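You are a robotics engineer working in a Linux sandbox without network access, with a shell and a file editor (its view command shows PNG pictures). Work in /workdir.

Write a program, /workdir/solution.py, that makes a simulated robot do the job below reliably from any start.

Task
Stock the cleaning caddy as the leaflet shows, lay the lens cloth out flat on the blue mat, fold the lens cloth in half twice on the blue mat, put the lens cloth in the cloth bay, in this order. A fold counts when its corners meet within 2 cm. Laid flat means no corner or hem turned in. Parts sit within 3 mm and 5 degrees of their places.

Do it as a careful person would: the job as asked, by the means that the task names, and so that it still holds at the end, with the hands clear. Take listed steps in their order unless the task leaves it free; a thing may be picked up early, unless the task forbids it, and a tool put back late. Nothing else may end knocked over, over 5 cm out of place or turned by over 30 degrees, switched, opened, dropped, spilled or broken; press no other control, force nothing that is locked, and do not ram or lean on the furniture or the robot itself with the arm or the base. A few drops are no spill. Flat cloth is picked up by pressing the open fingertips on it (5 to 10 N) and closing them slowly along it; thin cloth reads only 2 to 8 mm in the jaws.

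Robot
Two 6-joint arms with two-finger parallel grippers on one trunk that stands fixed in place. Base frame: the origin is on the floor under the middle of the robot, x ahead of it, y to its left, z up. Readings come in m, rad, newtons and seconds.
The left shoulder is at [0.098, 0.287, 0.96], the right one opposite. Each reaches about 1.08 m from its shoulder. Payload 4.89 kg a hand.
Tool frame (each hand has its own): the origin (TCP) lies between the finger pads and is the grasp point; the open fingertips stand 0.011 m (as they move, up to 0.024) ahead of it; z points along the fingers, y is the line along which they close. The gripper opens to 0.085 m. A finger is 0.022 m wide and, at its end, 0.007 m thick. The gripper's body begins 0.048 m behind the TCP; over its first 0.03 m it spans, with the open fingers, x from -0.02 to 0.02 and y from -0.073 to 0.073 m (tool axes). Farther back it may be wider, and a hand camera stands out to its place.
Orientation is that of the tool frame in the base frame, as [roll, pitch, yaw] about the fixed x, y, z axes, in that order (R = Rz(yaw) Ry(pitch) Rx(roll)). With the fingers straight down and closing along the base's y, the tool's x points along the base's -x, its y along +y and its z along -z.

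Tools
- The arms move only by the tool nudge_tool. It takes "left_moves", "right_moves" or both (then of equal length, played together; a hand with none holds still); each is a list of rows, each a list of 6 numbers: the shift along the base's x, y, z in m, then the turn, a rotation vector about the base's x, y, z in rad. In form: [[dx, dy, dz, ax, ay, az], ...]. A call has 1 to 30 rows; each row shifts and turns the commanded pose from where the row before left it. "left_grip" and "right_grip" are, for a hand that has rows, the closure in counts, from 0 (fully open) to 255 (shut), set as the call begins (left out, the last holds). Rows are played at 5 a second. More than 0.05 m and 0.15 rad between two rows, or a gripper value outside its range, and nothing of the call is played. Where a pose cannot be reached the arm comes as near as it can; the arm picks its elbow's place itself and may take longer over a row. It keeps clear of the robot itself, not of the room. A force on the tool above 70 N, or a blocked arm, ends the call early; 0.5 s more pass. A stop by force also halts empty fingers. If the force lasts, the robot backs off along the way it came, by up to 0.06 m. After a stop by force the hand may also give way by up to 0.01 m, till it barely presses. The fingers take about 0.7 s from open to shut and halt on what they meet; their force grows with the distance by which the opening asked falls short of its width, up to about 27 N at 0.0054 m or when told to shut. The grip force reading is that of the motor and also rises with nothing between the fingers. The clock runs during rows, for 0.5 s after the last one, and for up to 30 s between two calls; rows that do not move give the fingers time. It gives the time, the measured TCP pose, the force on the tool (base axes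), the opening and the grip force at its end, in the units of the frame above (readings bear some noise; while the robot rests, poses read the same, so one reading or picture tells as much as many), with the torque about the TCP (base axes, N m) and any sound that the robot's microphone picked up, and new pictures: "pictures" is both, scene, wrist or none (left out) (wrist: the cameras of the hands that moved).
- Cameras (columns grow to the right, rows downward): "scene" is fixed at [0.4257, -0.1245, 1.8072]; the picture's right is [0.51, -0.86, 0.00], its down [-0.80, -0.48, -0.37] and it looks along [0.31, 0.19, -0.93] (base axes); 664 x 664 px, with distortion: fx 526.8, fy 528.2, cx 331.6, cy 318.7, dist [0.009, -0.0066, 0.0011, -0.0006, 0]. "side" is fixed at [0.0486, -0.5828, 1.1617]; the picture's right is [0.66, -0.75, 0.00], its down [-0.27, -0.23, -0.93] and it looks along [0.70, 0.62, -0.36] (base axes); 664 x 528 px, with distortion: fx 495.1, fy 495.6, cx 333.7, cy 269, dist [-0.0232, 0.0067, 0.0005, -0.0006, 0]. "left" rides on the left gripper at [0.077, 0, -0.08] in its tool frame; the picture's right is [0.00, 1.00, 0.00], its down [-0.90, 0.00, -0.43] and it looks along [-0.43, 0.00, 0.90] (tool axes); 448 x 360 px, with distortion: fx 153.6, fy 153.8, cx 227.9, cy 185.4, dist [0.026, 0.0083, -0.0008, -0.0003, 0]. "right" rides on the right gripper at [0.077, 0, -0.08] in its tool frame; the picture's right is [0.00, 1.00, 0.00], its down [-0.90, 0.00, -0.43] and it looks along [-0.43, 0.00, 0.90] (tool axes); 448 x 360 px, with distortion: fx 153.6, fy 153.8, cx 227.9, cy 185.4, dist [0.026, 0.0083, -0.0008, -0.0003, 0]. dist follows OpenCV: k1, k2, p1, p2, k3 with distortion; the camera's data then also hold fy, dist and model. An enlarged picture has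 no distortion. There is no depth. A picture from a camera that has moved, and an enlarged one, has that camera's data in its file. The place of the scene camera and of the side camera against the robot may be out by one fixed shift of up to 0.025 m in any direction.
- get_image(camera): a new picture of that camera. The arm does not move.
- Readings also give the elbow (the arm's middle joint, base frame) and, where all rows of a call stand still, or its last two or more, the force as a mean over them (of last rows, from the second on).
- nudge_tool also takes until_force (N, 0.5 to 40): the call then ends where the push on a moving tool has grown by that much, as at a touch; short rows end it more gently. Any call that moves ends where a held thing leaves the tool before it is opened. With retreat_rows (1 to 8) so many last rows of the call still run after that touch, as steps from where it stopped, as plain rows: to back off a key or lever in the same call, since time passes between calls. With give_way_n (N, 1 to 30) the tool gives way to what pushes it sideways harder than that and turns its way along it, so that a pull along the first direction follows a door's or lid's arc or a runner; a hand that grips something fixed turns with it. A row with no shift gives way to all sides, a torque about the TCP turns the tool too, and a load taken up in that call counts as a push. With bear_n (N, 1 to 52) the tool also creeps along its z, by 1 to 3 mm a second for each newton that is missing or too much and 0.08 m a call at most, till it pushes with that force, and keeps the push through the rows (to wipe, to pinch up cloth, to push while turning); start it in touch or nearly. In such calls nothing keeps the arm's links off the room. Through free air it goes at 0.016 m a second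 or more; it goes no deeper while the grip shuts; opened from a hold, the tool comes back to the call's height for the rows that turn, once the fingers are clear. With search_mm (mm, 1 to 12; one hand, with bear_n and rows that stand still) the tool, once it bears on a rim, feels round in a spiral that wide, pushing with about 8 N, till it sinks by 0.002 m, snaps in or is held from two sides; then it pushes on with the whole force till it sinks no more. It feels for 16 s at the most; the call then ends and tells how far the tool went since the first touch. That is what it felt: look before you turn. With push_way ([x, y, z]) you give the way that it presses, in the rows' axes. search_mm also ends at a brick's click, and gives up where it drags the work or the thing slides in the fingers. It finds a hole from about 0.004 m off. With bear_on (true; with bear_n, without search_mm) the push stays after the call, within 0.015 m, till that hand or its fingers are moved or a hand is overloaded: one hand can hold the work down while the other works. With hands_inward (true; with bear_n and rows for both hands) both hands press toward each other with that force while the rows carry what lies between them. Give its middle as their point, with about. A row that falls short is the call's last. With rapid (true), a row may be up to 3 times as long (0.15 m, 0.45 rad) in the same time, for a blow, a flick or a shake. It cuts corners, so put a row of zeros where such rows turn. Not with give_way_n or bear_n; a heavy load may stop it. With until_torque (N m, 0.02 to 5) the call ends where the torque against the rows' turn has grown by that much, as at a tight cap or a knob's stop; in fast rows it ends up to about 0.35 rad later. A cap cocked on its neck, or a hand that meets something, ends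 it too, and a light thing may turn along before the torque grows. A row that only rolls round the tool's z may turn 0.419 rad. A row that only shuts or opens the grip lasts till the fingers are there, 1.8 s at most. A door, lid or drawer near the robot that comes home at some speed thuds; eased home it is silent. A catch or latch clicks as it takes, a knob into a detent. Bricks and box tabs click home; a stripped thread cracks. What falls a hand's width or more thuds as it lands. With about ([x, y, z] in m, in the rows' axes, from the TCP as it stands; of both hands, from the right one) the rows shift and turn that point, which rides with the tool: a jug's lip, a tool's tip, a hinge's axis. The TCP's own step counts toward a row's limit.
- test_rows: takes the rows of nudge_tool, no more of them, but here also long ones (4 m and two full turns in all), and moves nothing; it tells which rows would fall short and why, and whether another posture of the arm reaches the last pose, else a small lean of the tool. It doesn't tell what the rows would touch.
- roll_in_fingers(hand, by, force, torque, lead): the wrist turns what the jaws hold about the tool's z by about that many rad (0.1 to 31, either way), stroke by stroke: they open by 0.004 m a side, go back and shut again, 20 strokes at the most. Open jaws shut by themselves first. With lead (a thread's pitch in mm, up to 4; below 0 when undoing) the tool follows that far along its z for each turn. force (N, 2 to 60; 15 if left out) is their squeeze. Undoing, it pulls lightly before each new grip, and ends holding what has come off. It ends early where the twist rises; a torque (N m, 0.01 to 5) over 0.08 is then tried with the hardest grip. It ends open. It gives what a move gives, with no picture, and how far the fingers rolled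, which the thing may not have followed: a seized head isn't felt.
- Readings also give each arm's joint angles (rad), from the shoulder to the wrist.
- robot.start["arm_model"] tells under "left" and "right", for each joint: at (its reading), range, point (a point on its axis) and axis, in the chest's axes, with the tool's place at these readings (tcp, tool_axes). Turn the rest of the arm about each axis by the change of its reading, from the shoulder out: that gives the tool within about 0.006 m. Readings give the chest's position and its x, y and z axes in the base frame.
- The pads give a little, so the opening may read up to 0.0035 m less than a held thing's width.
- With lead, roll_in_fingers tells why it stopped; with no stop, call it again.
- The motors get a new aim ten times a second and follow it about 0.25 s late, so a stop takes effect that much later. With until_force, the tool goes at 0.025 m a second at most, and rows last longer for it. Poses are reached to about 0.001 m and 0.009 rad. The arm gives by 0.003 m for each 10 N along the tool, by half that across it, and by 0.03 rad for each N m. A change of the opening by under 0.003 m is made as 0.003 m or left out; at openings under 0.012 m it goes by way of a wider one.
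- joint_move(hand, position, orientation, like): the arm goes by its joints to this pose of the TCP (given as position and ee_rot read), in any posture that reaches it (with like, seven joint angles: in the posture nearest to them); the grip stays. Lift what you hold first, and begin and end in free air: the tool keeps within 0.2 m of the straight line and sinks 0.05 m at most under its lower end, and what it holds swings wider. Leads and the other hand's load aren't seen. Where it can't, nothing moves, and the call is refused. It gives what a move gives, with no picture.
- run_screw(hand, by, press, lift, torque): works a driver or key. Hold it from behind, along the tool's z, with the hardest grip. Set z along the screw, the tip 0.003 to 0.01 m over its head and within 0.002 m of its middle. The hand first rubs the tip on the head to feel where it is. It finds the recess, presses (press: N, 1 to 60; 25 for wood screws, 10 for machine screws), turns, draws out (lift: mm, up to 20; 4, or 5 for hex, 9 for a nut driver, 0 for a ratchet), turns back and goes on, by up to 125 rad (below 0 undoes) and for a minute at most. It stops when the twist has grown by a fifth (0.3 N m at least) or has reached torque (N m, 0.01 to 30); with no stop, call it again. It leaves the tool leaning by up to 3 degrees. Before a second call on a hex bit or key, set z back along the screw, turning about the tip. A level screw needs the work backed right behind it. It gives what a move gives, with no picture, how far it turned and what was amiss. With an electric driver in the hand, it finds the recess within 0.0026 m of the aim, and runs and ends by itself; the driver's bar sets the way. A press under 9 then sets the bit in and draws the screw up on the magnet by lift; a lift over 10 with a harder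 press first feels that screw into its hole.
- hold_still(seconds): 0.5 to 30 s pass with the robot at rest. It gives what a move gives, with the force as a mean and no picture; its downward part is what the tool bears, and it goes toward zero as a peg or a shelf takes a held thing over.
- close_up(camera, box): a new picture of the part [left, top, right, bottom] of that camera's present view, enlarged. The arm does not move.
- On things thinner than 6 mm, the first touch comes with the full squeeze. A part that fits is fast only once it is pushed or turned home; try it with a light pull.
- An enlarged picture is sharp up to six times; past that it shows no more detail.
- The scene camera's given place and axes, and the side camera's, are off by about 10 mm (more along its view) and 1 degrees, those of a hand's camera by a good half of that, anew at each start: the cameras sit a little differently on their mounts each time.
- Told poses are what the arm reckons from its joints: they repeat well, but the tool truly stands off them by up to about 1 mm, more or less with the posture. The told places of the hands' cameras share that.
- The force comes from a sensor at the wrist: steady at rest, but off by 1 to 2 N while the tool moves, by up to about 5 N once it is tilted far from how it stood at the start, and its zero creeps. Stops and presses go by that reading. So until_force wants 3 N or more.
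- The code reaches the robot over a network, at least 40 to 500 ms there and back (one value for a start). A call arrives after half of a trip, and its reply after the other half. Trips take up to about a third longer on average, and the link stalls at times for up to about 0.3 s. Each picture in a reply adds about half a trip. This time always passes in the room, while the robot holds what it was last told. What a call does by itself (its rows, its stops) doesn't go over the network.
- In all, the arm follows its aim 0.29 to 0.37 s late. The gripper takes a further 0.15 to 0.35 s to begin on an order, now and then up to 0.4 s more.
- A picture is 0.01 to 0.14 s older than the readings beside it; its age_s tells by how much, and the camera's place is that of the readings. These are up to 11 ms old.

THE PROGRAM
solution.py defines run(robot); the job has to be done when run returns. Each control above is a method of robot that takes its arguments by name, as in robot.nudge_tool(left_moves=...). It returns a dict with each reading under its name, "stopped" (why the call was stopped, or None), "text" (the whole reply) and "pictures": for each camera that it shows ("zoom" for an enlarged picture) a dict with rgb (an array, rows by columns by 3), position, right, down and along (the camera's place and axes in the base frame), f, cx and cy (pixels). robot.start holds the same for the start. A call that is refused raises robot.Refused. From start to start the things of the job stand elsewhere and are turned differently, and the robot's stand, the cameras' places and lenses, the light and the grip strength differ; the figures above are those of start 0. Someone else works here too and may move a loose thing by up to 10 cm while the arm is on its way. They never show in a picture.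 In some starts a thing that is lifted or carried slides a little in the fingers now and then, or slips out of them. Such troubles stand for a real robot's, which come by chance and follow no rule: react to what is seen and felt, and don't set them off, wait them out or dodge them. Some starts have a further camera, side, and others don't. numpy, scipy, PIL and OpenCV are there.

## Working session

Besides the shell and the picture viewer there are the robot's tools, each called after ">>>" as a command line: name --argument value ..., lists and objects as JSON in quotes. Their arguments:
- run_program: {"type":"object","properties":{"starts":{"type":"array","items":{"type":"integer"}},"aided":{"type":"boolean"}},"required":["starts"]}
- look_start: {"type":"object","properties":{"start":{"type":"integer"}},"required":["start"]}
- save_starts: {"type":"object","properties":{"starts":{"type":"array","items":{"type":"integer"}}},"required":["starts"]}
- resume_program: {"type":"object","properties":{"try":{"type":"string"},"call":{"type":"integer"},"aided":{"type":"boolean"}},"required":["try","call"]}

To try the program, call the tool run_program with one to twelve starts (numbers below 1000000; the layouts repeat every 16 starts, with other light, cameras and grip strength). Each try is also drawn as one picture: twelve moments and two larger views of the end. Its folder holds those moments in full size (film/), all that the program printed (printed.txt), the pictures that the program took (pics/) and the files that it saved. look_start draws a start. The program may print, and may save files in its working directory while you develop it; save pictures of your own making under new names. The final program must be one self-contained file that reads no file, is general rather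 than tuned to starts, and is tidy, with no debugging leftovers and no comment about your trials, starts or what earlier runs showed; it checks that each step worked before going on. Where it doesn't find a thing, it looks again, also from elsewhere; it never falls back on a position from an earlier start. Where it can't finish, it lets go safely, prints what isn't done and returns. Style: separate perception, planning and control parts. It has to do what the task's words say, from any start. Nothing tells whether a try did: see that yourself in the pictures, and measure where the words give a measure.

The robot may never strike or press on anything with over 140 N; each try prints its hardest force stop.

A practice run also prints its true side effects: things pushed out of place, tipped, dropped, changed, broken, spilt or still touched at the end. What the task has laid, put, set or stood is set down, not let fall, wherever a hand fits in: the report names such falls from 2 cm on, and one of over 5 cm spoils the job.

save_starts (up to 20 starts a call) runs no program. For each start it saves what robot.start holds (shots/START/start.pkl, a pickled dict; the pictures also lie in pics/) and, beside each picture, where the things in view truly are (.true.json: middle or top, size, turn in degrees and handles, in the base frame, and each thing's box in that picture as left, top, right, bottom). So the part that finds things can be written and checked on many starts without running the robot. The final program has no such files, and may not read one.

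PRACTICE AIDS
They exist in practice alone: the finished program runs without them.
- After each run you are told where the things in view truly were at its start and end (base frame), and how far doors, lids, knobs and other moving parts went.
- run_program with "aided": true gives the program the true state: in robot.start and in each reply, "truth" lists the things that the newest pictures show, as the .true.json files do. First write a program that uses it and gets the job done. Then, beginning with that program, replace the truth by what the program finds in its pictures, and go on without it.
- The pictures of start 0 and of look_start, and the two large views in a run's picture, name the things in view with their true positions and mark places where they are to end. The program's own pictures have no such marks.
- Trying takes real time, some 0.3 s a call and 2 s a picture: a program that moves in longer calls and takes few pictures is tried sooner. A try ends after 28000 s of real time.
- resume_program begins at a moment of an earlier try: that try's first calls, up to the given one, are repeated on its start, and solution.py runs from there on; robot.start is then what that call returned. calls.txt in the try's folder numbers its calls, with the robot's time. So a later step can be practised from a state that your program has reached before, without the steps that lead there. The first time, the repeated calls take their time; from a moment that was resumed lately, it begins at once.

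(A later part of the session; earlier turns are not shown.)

```bash
cd /workdir && wc -l src/*.py dev/*.py && cat build.sh && cat src/a_head.py src/b_things.py src/c_geom.py src/d_view.py
```

```text
    15 src/a_head.py
    70 src/b_things.py
    68 src/c_geom.py
   207 src/d_view.py
    61 src/e_mat.py
   249 src/f_parts.py
    68 src/g_caddy.py
   116 src/m_arm.py
   239 src/n_stock.py
   105 src/s_control.py
   360 src/t_stock.py
   313 dev/base.py
    43 dev/dbg.py
    19 dev/e1.py
    23 dev/e10.py
    25 dev/e11.py
     6 dev/e12.py
     6 dev/e13.py
     8 dev/e14.py
    14 dev/e15.py
    44 dev/e16.py
    23 dev/e17.py
    19 dev/e18.py
    21 dev/e2.py
    17 dev/e3.py
    18 dev/e4.py
    23 dev/e5.py
    21 dev/e6.py
    32 dev/e7.py
    17 dev/e8.py
    24 dev/e9.py
     7 dev/show1.py
    15 dev/t1.py
    17 dev/t10.py
    29 dev/t11.py
    12 dev/t2.py
    15 dev/t3.py
    10 dev/t4.py
    10 dev/t5.py
    11 dev/t6.py
    23 dev/t7.py
    16 dev/t8.py
    22 dev/t9.py
    13 dev/views.py
  2474 total
#!/bin/bash
# build.sh [extra dev files]: concatenates src and the extras
cd /workdir; cat src/*.py > lib.py; cat lib.py "$@" > solution.py
"""Stock the cleaning caddy, lay the lens cloth flat, fold it twice and put it in the cloth bay.

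The file has five parts: the things of the job, geometry, perception, planning, and control with the job's steps.
"""
from dataclasses import dataclass, field, replace
from functools import cache, cached_property, partial
from itertools import product

import cv2
import numpy as np
from scipy.ndimage import maximum_filter1d, uniform_filter1d
from scipy.optimize import least_squares
from scipy.sparse import csgraph, csr_matrix
from scipy.spatial.transform import Rotation

# ---------------------------------------------------------------- the robot and the things of the job

HANDS = ("left", "right")
SIDE = {"left": 1, "right": -1}
UPPER_ARM, FOREARM = 0.425, 0.392
STROKE = 0.085          # the widest opening of the jaws
FINGER = 0.022          # a finger's width
TIP = 0.023             # the shut fingertips, ahead of the TCP
PAD_END = 0.0095        # the end of an open pad's face, ahead of the TCP
MOUNT_ERROR = {"scene": [0.015, 0.015, 0.02] + [0.015] * 3,
               "left": [0.005] * 3 + [0.008] * 3,
               "right": [0.005] * 3 + [0.008] * 3}

BENCH_HEIGHT = 0.74     # a first guess; the height that counts is measured
MAT = 0.38
MAT_THICKNESS = 0.002
LEAFLET = [(x, y, 0.3) for x in (0.235, 0.4) for y in (-0.3, 0.3)]    # its room behind the mat
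CLOTH = 0.30
CLOTH_THICKNESS = 0.0025

CADDY = (0.20, 0.33)    # its own y runs from the cloth bay to the wells
CADDY_HEIGHT = 0.030
BAY = (0.192, 0.1895)
BAY_MIDDLE = -0.0663
BAY_FLOOR = 0.004
WELL_DEPTH = 0.025


@dataclass(frozen=True)
class Kind:
    """A part for the caddy. Its shape is a stack of convex pieces, each a colour and rings of (height, radius)."""
    name: str
    well: tuple             # its place in the caddy's frame, as the leaflet shows it
    pieces: tuple
    grip_height: float      # of the fingertips over its foot
    grip_width: float
    length: float = 0.0     # of a box, along its own y; the radii are then half its thickness

    @property
    def height(self):
        return self.pieces[-1][1][-1][0]

    @property
    def radius(self):
        return max(radius for _, rings in self.pieces for _, radius in rings)


def bottle(colour):
    return ((colour, ((0, 0.018), (0.029, 0.018))), ("white", ((0.029, 0.018), (0.060, 0.018))),
            (colour, ((0.060, 0.018), (0.064, 0.018), (0.075, 0.010))), ("white", ((0.075, 0.010), (0.091, 0.0097))))


KINDS = (   # in the leaflet's order
    Kind("air blower", (0.064, 0.131), (
        ("red", ((0.006, 0.018), (0.015, 0.022), (0.028, 0.024), (0.048, 0.024), (0.060, 0.0225), (0.074, 0.0155),
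                 (0.0835, 0.006))), ("black", ((0.0835, 0.004), (0.122, 0.0015)))), 0.086, 0.007),
    Kind("rinse bottle", (0.0, 0.133), bottle("white"), 0.036, 0.036),
    Kind("lens cleaner bottle", (-0.066, 0.133), bottle("blue"), 0.036, 0.036),
    Kind("loupe", (0.028, 0.071), (
        ("black", ((0, 0.021), (0.030, 0.021), (0.038, 0.016))), ("black", ((0.038, 0.016), (0.0545, 0.0158))),
        ("glass", ((0.0545, 0.0115), (0.055, 0.0115)))), 0.036, 0.032),
    Kind("lens brush", (-0.024, 0.071), (
        ("orange", ((0, 0.012), (0.051, 0.012), (0.060, 0.009))), ("metal", ((0.060, 0.009), (0.070, 0.009))),
        ("grey", ((0.070, 0.009), (0.088, 0.012), (0.094, 0.0105)))), 0.034, 0.024),
    Kind("swab tube", (-0.072, 0.071), (
        ("green", ((0, 0.015), (0.030, 0.015))), ("white", ((0.030, 0.015), (0.062, 0.015))),
        ("green", ((0.062, 0.015), (0.070, 0.015))), ("white", ((0.070, 0.0155), (0.084, 0.0153)))), 0.046, 0.031),
    Kind("lens tissue pack", (0.0783, 0.0645), (("purple", ((0, 0.011), (0.072, 0.011))),), 0.040, 0.022, 0.056),
)


# ---------------------------------------------------------------- geometry

UP = np.array([0.0, 0.0, 1.0])


def turn(vector):
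    return Rotation.from_rotvec(np.asarray(vector, float)).as_matrix()


def about_z(angle):
    c, s = np.cos(angle), np.sin(angle)
    return np.array([[c, -s, 0.0], [s, c, 0.0], [0.0, 0.0, 1.0]])


def heading(angle):
    return np.array([np.cos(angle), np.sin(angle), 0.0])


def bearing(vector):
    return np.arctan2(vector[1], vector[0])


def wrap(angle, half=np.pi):
    return (angle + half) % (2 * half) - half


def norm(vector):
    return np.linalg.norm(vector, axis=-1)


def unit(vector):
    vector = np.asarray(vector, float)
    return vector / np.maximum(norm(vector), 1e-12)[..., None]


def at(point, z):
    """The point's x and y at height z."""
    return np.array([point[0], point[1], z])


def placed(points, pose, z=0.0):
    """Points of a thing's own frame in the base frame; pose is (x, y, yaw)."""
    return np.asarray(points, float) @ about_z(pose[2]).T + [pose[0], pose[1], z]


def local(points, pose, z=0.0):
    return (np.asarray(points, float) - [pose[0], pose[1], z]) @ about_z(pose[2])


def circle(x, y, radius, z, count):
    angles = np.arange(count) * 2 * np.pi / count
    return np.column_stack([x + radius * np.cos(angles), y + radius * np.sin(angles), np.full(count, z)])


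def rectangle(x, y, size, z):
    return np.array([[x + i * size[0] / 2, y + j * size[1] / 2, z] for i, j in ((-1, -1), (1, -1), (1, 1), (-1, 1))])


def along_outline(corners, step):
    """Points spread along a closed polygon, and its direction at each."""
    points, directions = [], []
    for a, b in zip(corners, np.roll(corners, -1, axis=0)):
        count = max(1, int(round(norm(b - a) / step)))
        points.append(a + np.outer((np.arange(count) + 0.5) / count, b - a))
        directions.append(np.tile(unit(b - a), (count, 1)))
    return np.vstack(points), np.vstack(directions)


# ---------------------------------------------------------------- perception: pictures and edges

BENCH_COLOUR = np.array([168.0, 164.0, 145.0])
COLOURS = {     # ranges of brightness, redness and blueness against the bench, and the softness of their ends
    "red": ((-1.6, 0.2), (0.75, 2.0), (-0.3, 0.2), 0.3),
    "orange": ((-1.2, 0.2), (0.38, 0.8), (-1.2, -0.35), 0.2),
    "yellow": ((-1.2, 0.3), (0.0, 0.3), (-1.6, -0.45), 0.2),
    "green": ((-1.3, 0.1), (-1.0, -0.22), (-0.7, -0.12), 0.18),
    "blue": ((-1.2, 0.2), (-1.0, -0.22), (0.3, 0.9), 0.25),
    "glass": ((-0.8, 0.5), (-0.4, 0.0), (0.15, 0.45), 0.12),
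    "purple": ((-1.2, 0.2), (0.12, 0.45), (0.4, 1.0), 0.25),
    "white": ((0.06, 0.9), (-0.08, 0.05), (0.06, 0.16), 0.2),
    "metal": ((-1.0, 0.5), (-0.15, 0.15), (-0.15, 0.15), 0.2),
    "grey": ((-1.4, -0.45), (-0.08, 0.1), (-0.02, 0.16), 0.2),
    "black": ((-4.0, -1.1), (-0.2, 0.2), (-0.15, 0.25), 0.4),
}


@dataclass
class HandState:
    position: np.ndarray
    axes: np.ndarray
    opening: float


class View:
    """A picture with its camera. `mount` (shift and turn in the camera's axes) corrects the told pose."""

    def __init__(self, picture, mount, hand=None):
        self.rgb = np.asarray(picture["rgb"], np.float32)
        self.size = np.array(self.rgb.shape[1::-1])
        self.told_place = np.array(picture["position"], float)
        self.told_axes = np.column_stack([picture[key] for key in ("right", "down", "along")])
        self.focal = np.array([picture["f"], picture.get("fy", picture["f"])])
        self.centre = np.array([picture["cx"], picture["cy"]]) - 0.5
        self.dist = np.array(picture.get("dist", np.zeros(5)), float)
        self.mount, self.hand = mount, hand
        self.likeness, self.detail, self.steepness = map(cache, (self.likeness, self.detail, self.steepness))

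    @property
    def place(self):
        return self.told_place + self.told_axes @ self.mount[:3]

    @property
    def axes(self):
        return self.told_axes @ turn(self.mount[3:])

    def distort(self, xy):
        k1, k2, p1, p2, k3 = self.dist
        x, y = xy[..., 0], xy[..., 1]
        r2 = x * x + y * y
        gain = 1 + r2 * (k1 + r2 * (k2 + r2 * k3))
        return np.stack([x * gain + 2 * p1 * x * y + p2 * (r2 + 2 * x * x),
                         y * gain + p1 * (r2 + 2 * y * y) + 2 * p2 * x * y], axis=-1)

    def pixel(self, points):
        seen = (np.asarray(points, float) - self.place) @ self.axes
        xy = seen[..., :2] / np.maximum(seen[..., 2:], 1e-3)
        return (self.distort(xy) if self.dist.any() else xy) * self.focal + self.centre

    def on_plane(self, pixels, z):
        wanted = (np.asarray(pixels, float) - self.centre) / self.focal
        xy = wanted.copy()
        for _ in range(8 if self.dist.any() else 0):
            xy += 0.8 * (wanted - self.distort(xy))
        rays = np.concatenate([xy, np.ones_like(xy[..., :1])], axis=-1) @ self.axes.T
        return self.place + rays * ((z - self.place[2]) / rays[..., 2])[..., None]

    def scale(self, point):
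        """Pixels per metre at the point."""
        return self.focal[0] / ((np.asarray(point) - self.place) @ self.axes[:, 2])

    def shows(self, pixels, margin=2):
        return np.all((pixels > margin) & (pixels < self.size - 1 - margin), axis=-1)

    @cached_property
    def shades(self):
        """Brightness, redness and blueness against the bench, whose colour is the middle one of the pale pixels."""
        pixels = self.rgb[::4, ::4].reshape(-1, 3)
        red, blue = tint(pixels)
        pale = pixels[(abs(red) < 0.22) & (blue > -0.35) & (blue < 0.06) & (pixels.mean(axis=1) > 70)]
        bench = np.median(pale, axis=0) if len(pale) > len(pixels) / 10 else BENCH_COLOUR
        logs = np.log((cv2.GaussianBlur(self.rgb, (0, 0), 0.7) + 8) / (bench + 8)).astype(np.float32)
        return logs.mean(axis=-1), logs[..., 0] - logs[..., 1], logs[..., 2] - logs[..., 1]

    def likeness(self, colour):
        """From 0 to 1, how much each pixel has a named colour."""
        *ranges, softness = COLOURS[colour]
        outside = sum(np.maximum(np.maximum(low - shade, shade - high), 0) for shade, (low, high) in zip(self.shades, ranges))
        return np.clip(1 - outside / softness, 0, 1)

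    def detail(self, fine, coarse):
        """The picture's pattern between two sizes, in pixels, free of the light's strength."""
        logs = np.log(self.rgb + 20)
        return cv2.GaussianBlur(logs, (0, 0), fine) - cv2.GaussianBlur(logs, (0, 0), coarse)

    def steepness(self, blur):
        """From 0 to 1, how much each pixel lies on a step of colour."""
        slopes = np.gradient(cv2.GaussianBlur(np.log(self.rgb + 20), (0, 0), blur), axis=(0, 1))
        return np.tanh(np.sqrt(sum(slope ** 2 for slope in slopes).mean(axis=-1)) * blur / 0.1).astype(np.float32)

    def sample(self, pixels, image=None):
        image = self.rgb if image is None else image
        flat = np.clip(pixels, -10, 5000).astype(np.float32).reshape(-1, 2)
        count = len(flat)
        grid = np.resize(flat, (count // 1024 + 1, 1024, 2))
        values = cv2.remap(image, grid[..., 0], grid[..., 1], cv2.INTER_LINEAR, borderMode=cv2.BORDER_REPLICATE)
        return values.reshape((-1,) + image.shape[2:])[:count].reshape(pixels.shape[:-1] + image.shape[2:])

    def box(self, point, radius):
        """The part of the picture round a point, as close_up wants it."""
        half = np.minimum(radius * self.scale(point) * self.size / self.size.min(), self.size / 2)
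        half = np.maximum(half, self.size / 12)
        middle = np.clip(self.pixel(point), half, self.size - half)
        return [int(round(value)) for value in (*(middle - half), *(middle + half))]


class Edges:
    """The steps of colour that a view shows across a model's outline, within `reach` pixels of it.

    `sense` weighs red, green and blue so that the outline's inner side counts more; without it any step counts.
    """
    STEP = 0.5

    def __init__(self, view, points, directions, reach, sense=None):
        pixels = view.pixel(points)
        tangents = unit(view.pixel(points + 1e-4 * directions) - pixels)
        normals = np.column_stack([-tangents[:, 1], tangents[:, 0]])
        self.view, self.pixels, self.normals = view, pixels, normals
        count = int(np.ceil(reach / self.STEP))
        self.offsets = np.arange(-count, count + 1) * self.STEP
        wide = np.arange(-count - 2, count + 3) * self.STEP
        line = pixels[:, None] + normals[:, None] * wide[:, None]
        colours = sum(view.sample(line + side * tangents[:, None]) for side in (-1, 0, 1)) / 3
        steps = colours[:, :-4] - colours[:, 4:]
        contrast = norm(steps) / np.sqrt(3) if sense is None else np.maximum(steps @ np.array(sense, float), 0)
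        self.strength = contrast / (colours.mean(axis=(1, 2))[:, None] + 20) * view.shows(line[:, 2:-2])

    def best(self, least=0.04):
        """The pixel of each point's strongest step, and whether it is a clear one."""
        near = self.strength * (1 - 0.3 * (self.offsets / self.offsets[-1]) ** 2)
        peak = np.clip(near.argmax(axis=1), 1, len(self.offsets) - 2)
        a, b, c = (self.strength[np.arange(len(peak)), peak + k] for k in (-1, 0, 1))
        clear = (b > least) & (b >= a) & (b >= c) & (np.minimum(a, c) > 0)
        offset = self.offsets[peak] + self.STEP * np.where(clear, (a - c) / (2 * (a - 2 * b + c) - 1e-9), 0)
        return self.pixels + self.normals * offset[:, None], clear

    def misses(self, points, found):
        """How far, in pixels, the points lie off the steps that were found."""
        return np.sum((self.view.pixel(points) - found) * self.normals, axis=1)

    def support(self, shifts, slack):
        """For each row of shifts along the normals, the share of the outline within `slack` pixels of a step."""
        steps = cv2.dilate(np.tanh(self.strength / 0.15).astype(np.float32), np.ones((1, 2 * int(slack) + 1)))
        index = np.clip(np.rint((shifts - self.offsets[0]) / self.STEP).astype(int), 0, len(self.offsets) - 1)
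        return steps[np.arange(len(steps)), index].sum(axis=-1) / max(self.view.shows(self.pixels).sum(), len(steps) / 4)


def align(view, points, directions, middle, motions, reaches, sense=None):
    """How far to move an outline so that it lies on the picture's edges, and the share of it that then does.

    `motions` are rows of a shift and a turn about `middle`; each is searched within its reach.
    """
    motions, reaches = np.array(motions, float), np.array(reaches, float)

    def moved(amounts):
        twist = amounts @ motions
        return middle + twist[:3] + (points - middle) @ turn(twist[3:]).T

    def look(amounts, pixels):
        edges = Edges(view, moved(amounts), directions, pixels, sense)
        rates = [edges.misses(moved(amounts + 1e-4 * one), edges.pixels) / 1e-4 for one in np.eye(len(motions))]
        return edges, np.array(rates)

    amounts = np.zeros(len(motions))
    spans = np.percentile(abs(look(amounts, 1)[1]), 90, axis=1) * reaches
    edges, rates = look(amounts, norm(spans) + 3)
    counts = np.clip(np.rint(spans), 0, 12 if len(motions) < 3 else 6).astype(int)
    grid = np.stack(np.meshgrid(*(np.linspace(-r, r, 2 * n + 1) if n else [0.0] for r, n in zip(reaches, counts))), -1)
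    grid = grid.reshape(-1, len(motions))
    coarse = max(1.0, (spans / np.maximum(counts, 1)).max())
    amounts = grid[edges.support(grid @ rates, coarse).argmax()]
    for pixels in (1.5 * coarse + 1, coarse + 1, 2.0):
        edges, rates = look(amounts, pixels)
        found, clear = edges.best()
        misses, change = edges.misses(moved(amounts), found), np.zeros(len(motions))
        for _ in range(4):
            weights = clear / (1 + ((misses + change @ rates) / (pixels / 4)) ** 2)
            change = np.linalg.solve(rates * weights @ rates.T + np.diag(1 / reaches ** 2), -(rates * weights) @ misses)
        amounts = amounts + change
    edges, _ = look(amounts, 2.0)
    return amounts @ motions, edges.support(np.zeros((1, len(points))), 2.0)[0]


def tint(rgb):
    """How far red and blue stand above green, as logarithms."""
    logs = np.log(rgb + 8)
    return logs[..., 0] - logs[..., 1], logs[..., 2] - logs[..., 1]


def blobs(mask, least):
    """The outlines of the mask's patches of at least so many pixels, largest first."""
    outlines = cv2.findContours(mask.astype(np.uint8), cv2.RETR_EXTERNAL, cv2.CHAIN_APPROX_NONE)[0]
    outlines = sorted((o for o in outlines if cv2.contourArea(o) >= least), key=cv2.contourArea, reverse=True)
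    return [outline[:, 0].astype(float) for outline in outlines]
```

```bash
cd /workdir && cat src/m_arm.py src/s_control.py
```

```text
# ---------------------------------------------------------------- planning: poses and reach

FINGERS_DOWN = np.diag([-1.0, 1.0, -1.0])


@dataclass
class Pose:
    """A hand's pose: fingers down, turned by yaw (0: closing along y, camera toward the robot), then leant."""
    position: np.ndarray
    yaw: float
    lean: np.ndarray = field(default_factory=lambda: np.zeros(3))

    @property
    def axes(self):
        return turn(self.lean) @ about_z(self.yaw) @ FINGERS_DOWN

    @property
    def tip(self):
        return self.position + TIP * self.axes[:, 2]

    def shifted(self, shift):
        return Pose(self.position + shift, self.yaw, self.lean)

    def raised(self, height):
        return self.shifted(UP * height)

    def toward(self, other, share):
        return Pose(self.position + share * (other.position - self.position),
                    self.yaw + share * (other.yaw - self.yaw), self.lean + share * (other.lean - self.lean))


def leaning(direction, angle):
    """The lean that tips the hand's body toward a direction."""
    return np.cross(UP, unit(direction)) * angle


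def arm_root(hand):
    return np.array([0.06, 0.42 * SIDE[hand], 0.96])


def arm_bearing(hand, point):
    """The direction of the arm's plane when its wrist stands over the point."""
    way = (np.asarray(point)[:2] - arm_root(hand)[:2])
    return bearing(way) + SIDE[hand] * np.arcsin(min(1.0, 0.134 / norm(way)))


def usable_yaw(hand, point, yaw):
    """The same turn of the hand, counted from the middle of the wrist's range."""
    middle = arm_bearing(hand, point)
    return middle + wrap(yaw - middle)


def wrist_joints(hand, pose):
    """The forearm's end, the two wrist joints after it, and the direction of the arm's plane."""
    fingers = pose.axes[:, 2]
    second = pose.position - 0.242 * fingers
    plane = heading(arm_bearing(hand, second))
    across = np.cross(UP, plane)
    first = second - 0.1 * unit(np.cross(fingers, across))
    return first + 0.134 * SIDE[hand] * across, first, second, plane


def stretch(hand, pose):
    """How far the arm is stretched in a pose: 1 with a straight elbow."""
    return norm(wrist_joints(hand, pose)[0] - arm_root(hand)) / (UPPER_ARM + FOREARM)


def arm_balls(hand, pose):
    """Middles and radii of balls that fill the arm from the elbow to the fingers."""
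    end, first, second, plane = wrist_joints(hand, pose)
    way = end - arm_root(hand)
    length = norm(way)
    along = min(UPPER_ARM, (UPPER_ARM ** 2 - FOREARM ** 2 + length ** 2) / (2 * length))
    elbow = arm_root(hand) + unit(way) * along + np.cross(unit(way), np.cross(UP, plane)) * np.sqrt(UPPER_ARM ** 2 - along ** 2)
    x, y, z = pose.axes.T
    links = ((elbow, end, 0.05), (end, first + 0.1 * (first - end), 0.05), (first, second + 0.2 * (second - first), 0.05),
             (second, pose.position - 0.1 * z, 0.045), (pose.position - 0.07 * z - 0.05 * y, pose.position - 0.07 * z + 0.05 * y, 0.025),
             (pose.position - 0.08 * z, pose.position - 0.08 * z + 0.08 * x, 0.03))
    return np.vstack([np.linspace(a, b, 6) for a, b, _ in links]), np.repeat([radius for _, _, radius in links], 6)


def arms_apart(poses):
    """The gap between the two arms in these poses."""
    (left, left_radii), (right, right_radii) = (arm_balls(hand, poses[hand]) for hand in HANDS)
    return (norm(left[:, None] - right) - left_radii[:, None] - right_radii).min()


def in_reach(hand, pose):
    return stretch(hand, pose) < 0.975 and abs(pose.yaw - arm_bearing(hand, pose.position)) < 2.95


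def tips_at(hand, tip, yaw, lean=(0.0, 0.0, 0.0), level=False):
    """The pose with the shut fingertips at a point, leant back only as far as the arm's reach demands.

    With `level` the added lean keeps both fingertips at one height.
    """
    back = arm_bearing(hand, tip)
    if level:
        back += wrap(yaw - back, np.pi / 2)
    for angle in np.arange(0, 0.9, 0.02):
        pose = Pose(np.asarray(tip, float), yaw, np.asarray(lean, float) + leaning(-heading(back), angle))
        pose = pose.shifted(-TIP * pose.axes[:, 2])
        if stretch(hand, pose) < 0.975:
            break
    return pose


def tip_setback(opening):
    """How far the fingertips stand behind their shut place at this opening."""
    return 0.011 * (opening / STROKE) ** 2.7


def parked(hand):
    return Pose(np.array([0.42, 0.5 * SIDE[hand], 1.05]), 0.0)


# ---------------------------------------------------------------- control: hands and cameras

class Trouble(Exception):
    """A step that did not work and cannot be put right."""


class Body:
    """The robot's hands and cameras, with their newest readings."""

    def __init__(self, robot):
        self.robot = robot
        self.readings = dict(robot.start)
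        self.mounts = {camera: np.zeros(6) for camera in MOUNT_ERROR}
        self.first_views = {camera: self.view(camera) for camera in self.mounts}

    def note(self, reply):
        self.readings.update({key: value for key, value in reply.items() if key.startswith(HANDS)})
        return reply

    def state(self, hand):
        axes = Rotation.from_euler("xyz", self.readings[hand + "_ee_rot"]).as_matrix()
        return HandState(np.array(self.readings[hand + "_position"], float), axes, self.opening(hand))

    def pose(self, hand):
        state = self.state(hand)
        across = np.cross(-UP, state.axes[:, 2])
        lean = unit(across) * np.arctan2(norm(across), -state.axes[2, 2])
        yaw = bearing(-(turn(-lean) @ state.axes)[:, 0])
        return Pose(state.position, usable_yaw(hand, state.position, yaw), lean)

    def tip(self, hand):
        return self.pose(hand).tip

    def opening(self, hand):
        return self.readings[hand + "_opening"]

    def force(self, hand):
        return np.array(self.readings[hand + "_force"], float)

    def view(self, camera, point=None, radius=None):
        """A new picture; with a point, an enlarged one of what lies within the radius round it."""
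        hand = self.state(camera) if camera in HANDS else None
        if point is None:
            picture = self.robot.get_image(camera=camera)["pictures"][camera]
        else:
            first = self.first_views[camera]
            if hand:
                point = first.hand.position + first.hand.axes @ hand.axes.T @ (point - hand.position)
            picture = self.robot.close_up(camera=camera, box=first.box(point, radius))["pictures"]["zoom"]
        return View(picture, self.mounts[camera], hand)

    def play(self, rows, openings=None, **options):
        """Play rows for one hand or both; gives the reason if they were stopped."""
        grips = {hand + "_grip": int(np.clip(round(255 * (1 - opening / STROKE)), 0, 255))
                 for hand, opening in (openings or {}).items()}
        for first in range(0, max(map(len, rows.values())), 30):
            moves = {hand + "_moves": np.asarray(part[first:first + 30], float).tolist() for hand, part in rows.items()}
            reply = self.note(self.robot.nudge_tool(**moves, **grips, **options))
            if reply["stopped"]:
                return reply["stopped"]
        return None

    def rows_for(self, ways, step, spin):
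        """Rows that take each hand through its list of poses, the hands in time with each other."""
        rows = {hand: [] for hand in ways}
        now = {hand: self.pose(hand) for hand in ways}
        for poses in zip(*ways.values()):
            goal = dict(zip(ways, poses))
            count = int(max(max(norm(goal[h].position - now[h].position) / step,
                                np.hypot(goal[h].yaw - now[h].yaw, norm(goal[h].lean - now[h].lean)) / spin)
                            for h in ways)) + 1
            for hand in ways:
                between = [now[hand].toward(goal[hand], k / count) for k in range(count + 1)]
                rows[hand] += [np.r_[b.position - a.position, Rotation.from_matrix(b.axes @ a.axes.T).as_rotvec()]
                               for a, b in zip(between, between[1:])]
            now = goal
        return rows

    def move(self, ways, openings=None, step=0.045, spin=0.14, rest=0, **options):
        """Take the hands through their poses; gives the reason if they did not get there."""
        rows = self.rows_for(ways, step, spin)
        stopped = self.play({hand: part + [np.zeros(6)] * rest for hand, part in rows.items()}, openings, **options)
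        if not stopped and any(norm(self.pose(hand).position - ways[hand][-1].position) > 0.015 for hand in ways):
            return "the arm fell short"
        return stopped

    def shift(self, shifts, count, openings=None, **options):
        rows = {hand: [np.r_[np.asarray(shift, float) / count, 0, 0, 0]] * count for hand, shift in shifts.items()}
        return self.play(rows, openings, **options)

    def stay(self, hands, count=1, openings=None, **options):
        return self.shift({hand: np.zeros(3) for hand in hands}, count, openings, **options)

    def jaws(self, openings):
        return self.stay(openings, 1, openings)

    def park(self, hands=HANDS):
        """Up, and back to where the arms hide nothing from the scene camera."""
        ways = {}
        for hand in hands:
            now = self.pose(hand)
            ways[hand] = [tips_at(hand, at(now.tip, max(now.tip[2], 0.93)), now.yaw, now.lean), parked(hand)]
        return self.move(ways)
```

```bash
cd /workdir && cat src/t_stock.py
```

```text
# ---------------------------------------------------------------- the job: getting to know the bench

DOWN = [0.0, 0.0, -1.0]


class Bench:
    """What is known of the things on the bench, and the looks that bring it up to date."""

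    def __init__(self, body):
        self.body = body
        self.mat = None
        self.caddy = None
        self.loose = {}
        self.stocked = []
        self.fallen = set()
        self.heap = np.zeros((0, 3))

    @property
    def height(self):
        return self.mat[3] - MAT_THICKNESS

    def point(self, x, y, z=0.0):
        """A point given from the middle of the mat."""
        return placed([x, y, z], self.mat, self.mat[3])

    def on_bench(self, point):
        x, y, _ = local(point, self.mat)
        return -0.25 < x < 0.3 and abs(y) < 0.8

    def obstacles(self, without=None):
        parts = [*self.loose.values(), *map(self.caddy.seated, self.stocked)]
        return [part for part in parts if part.kind is not without]

    def floor(self, point):
        """The height of the bench or the mat at a point."""
        return self.mat[3] if abs(local(point, self.mat)[:2]).max() < MAT / 2 else self.height

    def relief(self, without=None):
        shapes = [points for part in self.obstacles(without) for _, points in part.pieces()]
        shapes += [placed(rectangle(0, 0, (MAT, MAT), 0), self.mat, self.mat[3]), placed(LEAFLET, self.mat, self.height),
                   placed(rectangle(0, 0, CADDY, 0), self.caddy.pose, self.caddy.top), self.heap]
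        return Relief(self.mat, filter(len, shapes))

    def free_spots(self, near, relief):
        """Level places with room round them, the nearest to a point first."""
        spots = [self.point(x, y) for x in np.arange(-0.1, 0.11, 0.025) for y in np.arange(-0.1, 0.56, 0.025)
                 if abs(y - MAT / 2) > 0.03]
        spots = [at(spot, self.floor(spot)) for spot in spots
                 if relief.lack(np.vstack([circle(*spot[:2], radius, spot[2] + 0.003, 24) for radius in (0.02, 0.045, 0.07)])) < 0]
        return sorted(spots, key=lambda spot: norm(spot - near))

    def measure(self):
        """Find the mat, and from it and the fingers how the cameras truly sit."""
        body = self.body
        for _ in range(3):
            body.park()
            self.mat = find_mat(body.view("scene"))
            if self.mat is None:
                continue
            views = [body.view("scene", self.point(0, 0), 0.3)]
            for x, y, z, yaw in ((-0.12, 0.22, 0.26, -1.4), (-0.1, 0.17, 0.22, 0.0), (-0.1, 0.14, 0.22, 1.4)):
                body.move({hand: [Pose(self.point(x, SIDE[hand] * y, z), SIDE[hand] * yaw)] for hand in HANDS},
                          {hand: STROKE for hand in HANDS}, rest=1)
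                views += [body.view(hand) for hand in HANDS]
            if calibrate(views, self.mat, body.mounts) > 0.12:
                return
        raise Trouble("the blue mat was not found")

    def look_for_caddy(self):
        body = self.body
        body.park()
        for attempt in range(3):
            rough = search_caddy(body.view("scene"), self.point(0, -0.25), (0.22, 0.45), self.mat[3] + CADDY_HEIGHT - 0.001, self.stocked)
            caddy = fit_caddy(rough, body.view("scene", rough.point(0, 0), 0.22), 0.004, self.stocked)
            if caddy.score > 0.7:
                self.caddy = caddy
                return
            view = self.look_down("right", self.point(-0.1, -0.2 * attempt))
            caddy = search_caddy(view, self.point(0, -0.25), (0.22, 0.45), rough.top, self.stocked)
            body.park()
            if caddy.score > 0.6:
                self.caddy = caddy
                return
        raise Trouble("the caddy was not found")

    def look_down(self, hand, point, yaw=np.pi * 0.9):
        """A hand's picture of the bench round a point, from high above it."""
        self.body.move({hand: [tips_at(hand, at(point, self.height + 0.25), SIDE[hand] * -yaw)]}, {hand: STROKE}, rest=1)
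        return self.body.view(hand)

    def check_caddy(self, view):
        """Bring the caddy's pose up to date from a hand's view; tells whether it was seen."""
        caddy = fit_caddy(self.caddy, view, 0.008, self.stocked)
        if caddy.score < 0.45:
            caddy = search_caddy(view, self.caddy.pose, (0.13, 0.13), self.caddy.top, self.stocked)
        if caddy.score >= 0.45:
            self.caddy = caddy
        return caddy.score >= 0.45

    def look_for_parts(self):
        """Find all parts that are not in their wells: by the scene camera, then from the hand."""
        body = self.body
        body.park()
        self.loose = {}
        for look in (lambda: body.view("scene", self.point(-0.02, 0.4), 0.3),
                     lambda: body.view("scene", self.point(0, 0), 0.3),
                     lambda: self.look_down("left", self.point(-0.1, 0.15)),
                     lambda: self.look_down("left", self.point(-0.1, 0.45)),
                     lambda: self.look_down("left", self.point(0.0, 0.3), 0.0)):
            view = look()
            self.find_parts([kind for kind in KINDS if kind not in self.stocked and kind not in self.loose], view)
            if len(self.loose) + len(self.stocked) == len(KINDS):
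                return

    def find_parts(self, kinds, view):
        """Search a view for parts, the plainest first, each keeping the others off its place."""
        for kind in sorted(kinds, key=lambda kind: (kind in self.fallen, sum(colour == "white" for colour, _ in kind.pieces))):
            others = self.obstacles(kind)

            def free(spot, in_caddy):
                return (self.on_bench(spot) and (caddy_gap(self.caddy.pose, spot[None]) < 0) == in_caddy
                        and all(part.distance(at(spot, part.middle[2])) > 0.008 for part in others))

            ways = [(self.height, False, False)]
            if kind in self.fallen:
                ways += [(self.height, False, True), *product((self.caddy.top, self.caddy.top - WELL_DEPTH), [True], (False, True))]
            parts = [search(kind, view, floor, partial(free, in_caddy=in_caddy), lying) for floor, in_caddy, lying in ways]
            part = min(filter(None, parts), key=worst_last, default=None)
            if part and part.score > SURE:
                beside = caddy_gap(self.caddy.pose, part.middle[None]) > 0
                self.loose[kind] = replace(part, foot=part.foot + UP * beside * (self.floor(part.middle) - self.height))
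                err(self.loose[kind],'found')

    def look_for_heap(self):
        view = self.body.view("scene")
        outlines = blobs(view.likeness("yellow") > 0.6, 300)
        if outlines:
            self.heap = view.on_plane(outlines[0], self.height + 0.008) + UP * 0.008


# ---------------------------------------------------------------- the job: stocking the caddy

def at_height(pose, z):
    return pose.raised(z - pose.position[2])


def move_caddy(body, bench, goal, slack):
    """Take the caddy with the right hand and bring it to a pose: the empty one is lifted, the full one is drawn."""
    def plan():
        found = plan_drag("right", bench.caddy, caddy_route(bench.caddy.pose, goal, bench.mat), bench.stocked, bench.obstacles())
        if found is None:
            raise Trouble("no grip on the caddy is free")
        return found

    for _ in range(8):
        before = bench.caddy
        if norm((before.pose - goal)[:2]) < slack and abs(wrap(before.pose[2] - goal[2])) < 5 * slack:
            return
        (first, *_), _, opening = plan()
        body.move({"right": [tips_at("right", first.tip + UP * 0.13, first.yaw, first.lean)]}, {"right": opening}, rest=1)
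        if bench.check_caddy(body.view("right")) and norm((bench.caddy.pose - before.pose)[:2]) < 0.01:
            poses, width, opening = plan()
            body.move({"right": [poses[0].raised(0.03)]}, {"right": opening}, step=0.03)
            if not body.move({"right": poses[:1]}, until_force=8):
                body.jaws({"right": 0.0})
                if abs(body.opening("right") - width) < 0.005:
                    lift = 0.001 if bench.stocked else 0.012
                    body.move({"right": [poses[0].raised(lift)]}, step=0.006)
                    log('lifted',body.force('right'),body.readings['right_wrist_torque'],CLOCK)
                    body.move({"right": [pose.raised(lift) for pose in poses[1:]]}, step=0.032, spin=0.13, until_force=20)
                    log('dragged',body.force('right'),body.readings['right_wrist_torque'],body.opening('right'),CLOCK)
                    body.move({"right": [at_height(body.pose("right"), poses[0].position[2] + 0.001)]}, until_force=9)
                body.jaws({"right": opening})
            body.move({"right": [body.pose("right").raised(0.03)]})
        bench.look_for_caddy()
        cad(bench,'after drag',goal)
    raise Trouble("the caddy could not be brought to its place")


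class Grasp:
    """A part in the left hand, watched by that hand's camera."""

    def __init__(self, body, part):
        self.body, self.kind = body, part.kind
        state = body.state("left")
        self.part = replace(part, foot=part.foot - state.axes[:, 1] * part.in_frame(state).middle[1])
        self.held = self.part.in_frame(state)
        self.first_view = self.look()

    def look(self):
        return self.body.view("left", self.body.tip("left"), 0.07)

    def holds(self):
        """Whether the part is still in the fingers; finds how it sits there."""
        if self.body.opening("left") < 0.0015:
            return False
        self.held = slippage(self.part, self.first_view, self.look())
        err(replace(self.held.carried(self.body.state('left')),score=self.held.score),'  held %.1f deg %s'%(np.degrees(np.arccos(min(1,self.held.carried(self.body.state('left')).axes[2,2]))),(self.held.middle-self.part.in_frame(self.first_view.hand).middle).round(3)))
        return self.held.score > 0.3

    def let_go(self, play):
        """Open a little and rise clear of the part."""
        body = self.body
        body.jaws({"left": body.opening("left") + 2 * play})
        top = self.held.carried(body.state("left")).middle[2] + self.kind.height / 2
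        body.move({"left": [body.pose("left").raised(max(0.03, top + 0.02 - body.tip("left")[2]))]}, step=0.03, rest=1)


def hover_over(body, bench, pose, opening):
    """Go over all that stands on the bench to a place above a pose."""
    ceiling = max(0.1 + bench.height, *(part.middle[2] + part.kind.height / 2 for part in bench.obstacles())) + 0.025
    way = [tips_at("left", at(p.tip, max(ceiling, p.tip[2])), p.yaw, p.lean) for p in (body.pose("left"), pose)]
    return body.move({"left": way}, {"left": opening}, rest=1)


def take_part(body, bench, kind):
    """Grip a part with the left hand. Gives the grasp and the hand's turn at the well, or None if it was not there."""
    part, obstacles = bench.loose[kind], bench.obstacles(kind)
    if part.upright:
        plan = plan_transfer("left", part, bench.caddy.seated(kind), obstacles)
    else:
        plan = plan_pick_up("left", part, obstacles, bench.relief(kind))
    if plan is None:
        raise Trouble(f"the {kind.name} or its well is out of reach")
    opening = plan.width + 0.014
    hover_over(body, bench, plan.grip if part.upright else Pose(part.middle, plan.grip.yaw), opening if part.upright else STROKE)
    seen = locate(part, body.view("left", part.middle, 0.075), 0.012)
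    err(seen,'seen'); log('  plan',plan.grip.yaw,pitch_of(plan.grip),plan.put_yaw,hand_clearance(plan.grip,opening,obstacles))
    if seen.score < SURE:
        bench.fallen.add(kind)
        return None
    turning = seen.axes @ part.axes.T
    grip = Pose(seen.foot + turning @ (plan.grip.position - part.foot), plan.grip.yaw + bearing(turning[:, 0]), turning @ plan.grip.lean)
    way = [at_height(grip, body.pose("left").position[2] - 0.012), grip]
    if kind in bench.fallen:
        body.move({"left": way[:1]}, {"left": opening})
        body.move({"left": way[1:]}, until_force=6)
    else:
        body.move({"left": way}, step=0.025)
    body.jaws({"left": 0.0})
    log('  grip',body.opening('left'),plan.width,body.readings['left_finger_force'],body.force('left'),body.pose('left').position-grip.position)
    if abs(body.opening("left") - plan.width) > 0.005 or norm(body.pose("left").position - grip.position) > 0.008:
        body.jaws({"left": opening})
        body.move({"left": way[:1]}, step=0.03)
        return None
    del bench.loose[kind]
    return Grasp(body, seen), plan.put_yaw


def carry(body, bench, grasp, goal):
    """Bring the held part over the pose that `goal` gives for it, with a look at it before the caddy and at the end."""
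    for _ in range(4):
        held, relief = grasp.held, bench.relief()
        way = carry_way("left", held, body.opening("left"), body.pose("left"), goal(held), relief)
        apart = [caddy_gap(bench.caddy.pose, pose.position[None]) > 0.07 for pose in way]
        leg = way[:apart.index(False)] if apart[1] and not apart[-1] else way
        log('  way',[int(1000*(held.carried(p).middle[2]-held.kind.height/2-bench.height)) for p in leg])
        stopped = body.move({"left": leg}, step=0.03, rest=1)
        if not grasp.holds():
            return False
        if not stopped and leg is way and norm(goal(grasp.held).position - goal(held).position) < 0.01:
            return True
    return False


def set_down(body, bench, grasp):
    """Put the held part on a free place of the bench."""
    relief, now = bench.relief(), body.pose("left")
    spots = bench.free_spots(now.position, relief)

    def goal(held):
        return plan_set_down("left", held, now, spots, relief) or at_height(now, bench.height + 0.03)

    log('  set down',goal(grasp.held))
    carry(body, bench, grasp, goal)
    put_down_here(body, bench, grasp)


def put_down_here(body, bench, grasp):
    if body.opening("left") > 0.0015:
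        body.move({"left": [at_height(body.pose("left"), bench.height + 0.015)]}, until_force=4)
    grasp.let_go(0.007)
    bench.fallen.add(grasp.kind)


def put_part(body, bench, grasp, yaw):
    """Carry the held part to its well and stand it in; tells whether it went home."""
    kind = grasp.kind

    def home(held):
        turning = wrap(bench.caddy.pose[2] + np.pi / 2 - yaw, np.pi / 2) if kind.length else 0.0
        return standing_up(held, bench.caddy.seated(kind).foot, yaw + turning)

    def short():
        return body.pose("left").position[2] - home(grasp.held).position[2]

    for _ in range(2):
        if not carry(body, bench, grasp, home):
            put_down_here(body, bench, grasp)
            return False
        bench.check_caddy(body.view("left"))
        cad(bench,'  wrist')
        goal = home(grasp.held)
        if hand_clearance(goal, body.opening("left") + 0.008, bench.obstacles()) < 0:
            break
        body.move({"left": [at_height(goal, body.pose("left").position[2] - 0.005), goal.raised(WELL_DEPTH + 0.008)]}, step=0.015)
        body.move({"left": [goal.raised(-0.005)]}, until_force=6)
        log('  depth left',body.pose('left').position-goal.position,body.force('left'))
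        if short() > WELL_DEPTH - 0.006:
            body.stay(["left"], 3, bear_n=8, search_mm=6, push_way=DOWN)
            log('  searched',body.pose('left').position-goal.position,body.force('left'))
        if short() < WELL_DEPTH - 0.006:
            felt_home = abs(short()) < 0.004 and grasp.holds() and abs(short()) < 0.004
            grasp.let_go(0.004)
            seat = bench.caddy.seated(kind)
            seen = locate(seat, body.view("left", seat.middle, 0.075), 0.004)
            err(seen,'  seated %s'%felt_home)
            if seen.score > (0.25 if felt_home else 0.4):
                bench.stocked.append(kind)
                return True
            bench.fallen.add(kind)
            return False
        body.move({"left": [body.pose("left").raised(HEADROOM)]}, step=0.01)
    set_down(body, bench, grasp)
    return False


def stock_part(body, bench, kind):
    for _ in range(9):
        part = bench.loose.get(kind)
        if part and part.upright and norm(part.foot - bench.caddy.seated(kind).foot) < 0.004:
            bench.stocked.append(bench.loose.pop(kind).kind)
            return
        taken = part and take_part(body, bench, kind)
        if taken and taken[1] is None:
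            set_down(body, bench, taken[0])
        elif taken and put_part(body, bench, *taken):
            return
        elif not part:
            bench.fallen.add(kind)
        log('AGAIN',kind.name)
        bench.look_for_caddy()
        bench.look_for_parts()
    raise Trouble(f"the {kind.name} is not in its well")


def stock_caddy(body, bench):
    """Bring the caddy within the left hand's reach, stock it, and draw it off the mat."""
    bench.look_for_caddy()
    bench.look_for_heap()
    bench.look_for_parts()
    occupied = np.vstack([bench.heap] + [part.ring(0, part.kind.radius) for part in bench.loose.values()])
    move_caddy(body, bench, stocking_place(bench.mat, occupied), 0.02)
    for kind in KINDS:
        stock_part(body, bench, kind)
    bench.look_for_caddy()
    move_caddy(body, bench, np.array([*bench.point(-0.05, -0.44)[:2], bench.mat[2]]), 0.025)
```

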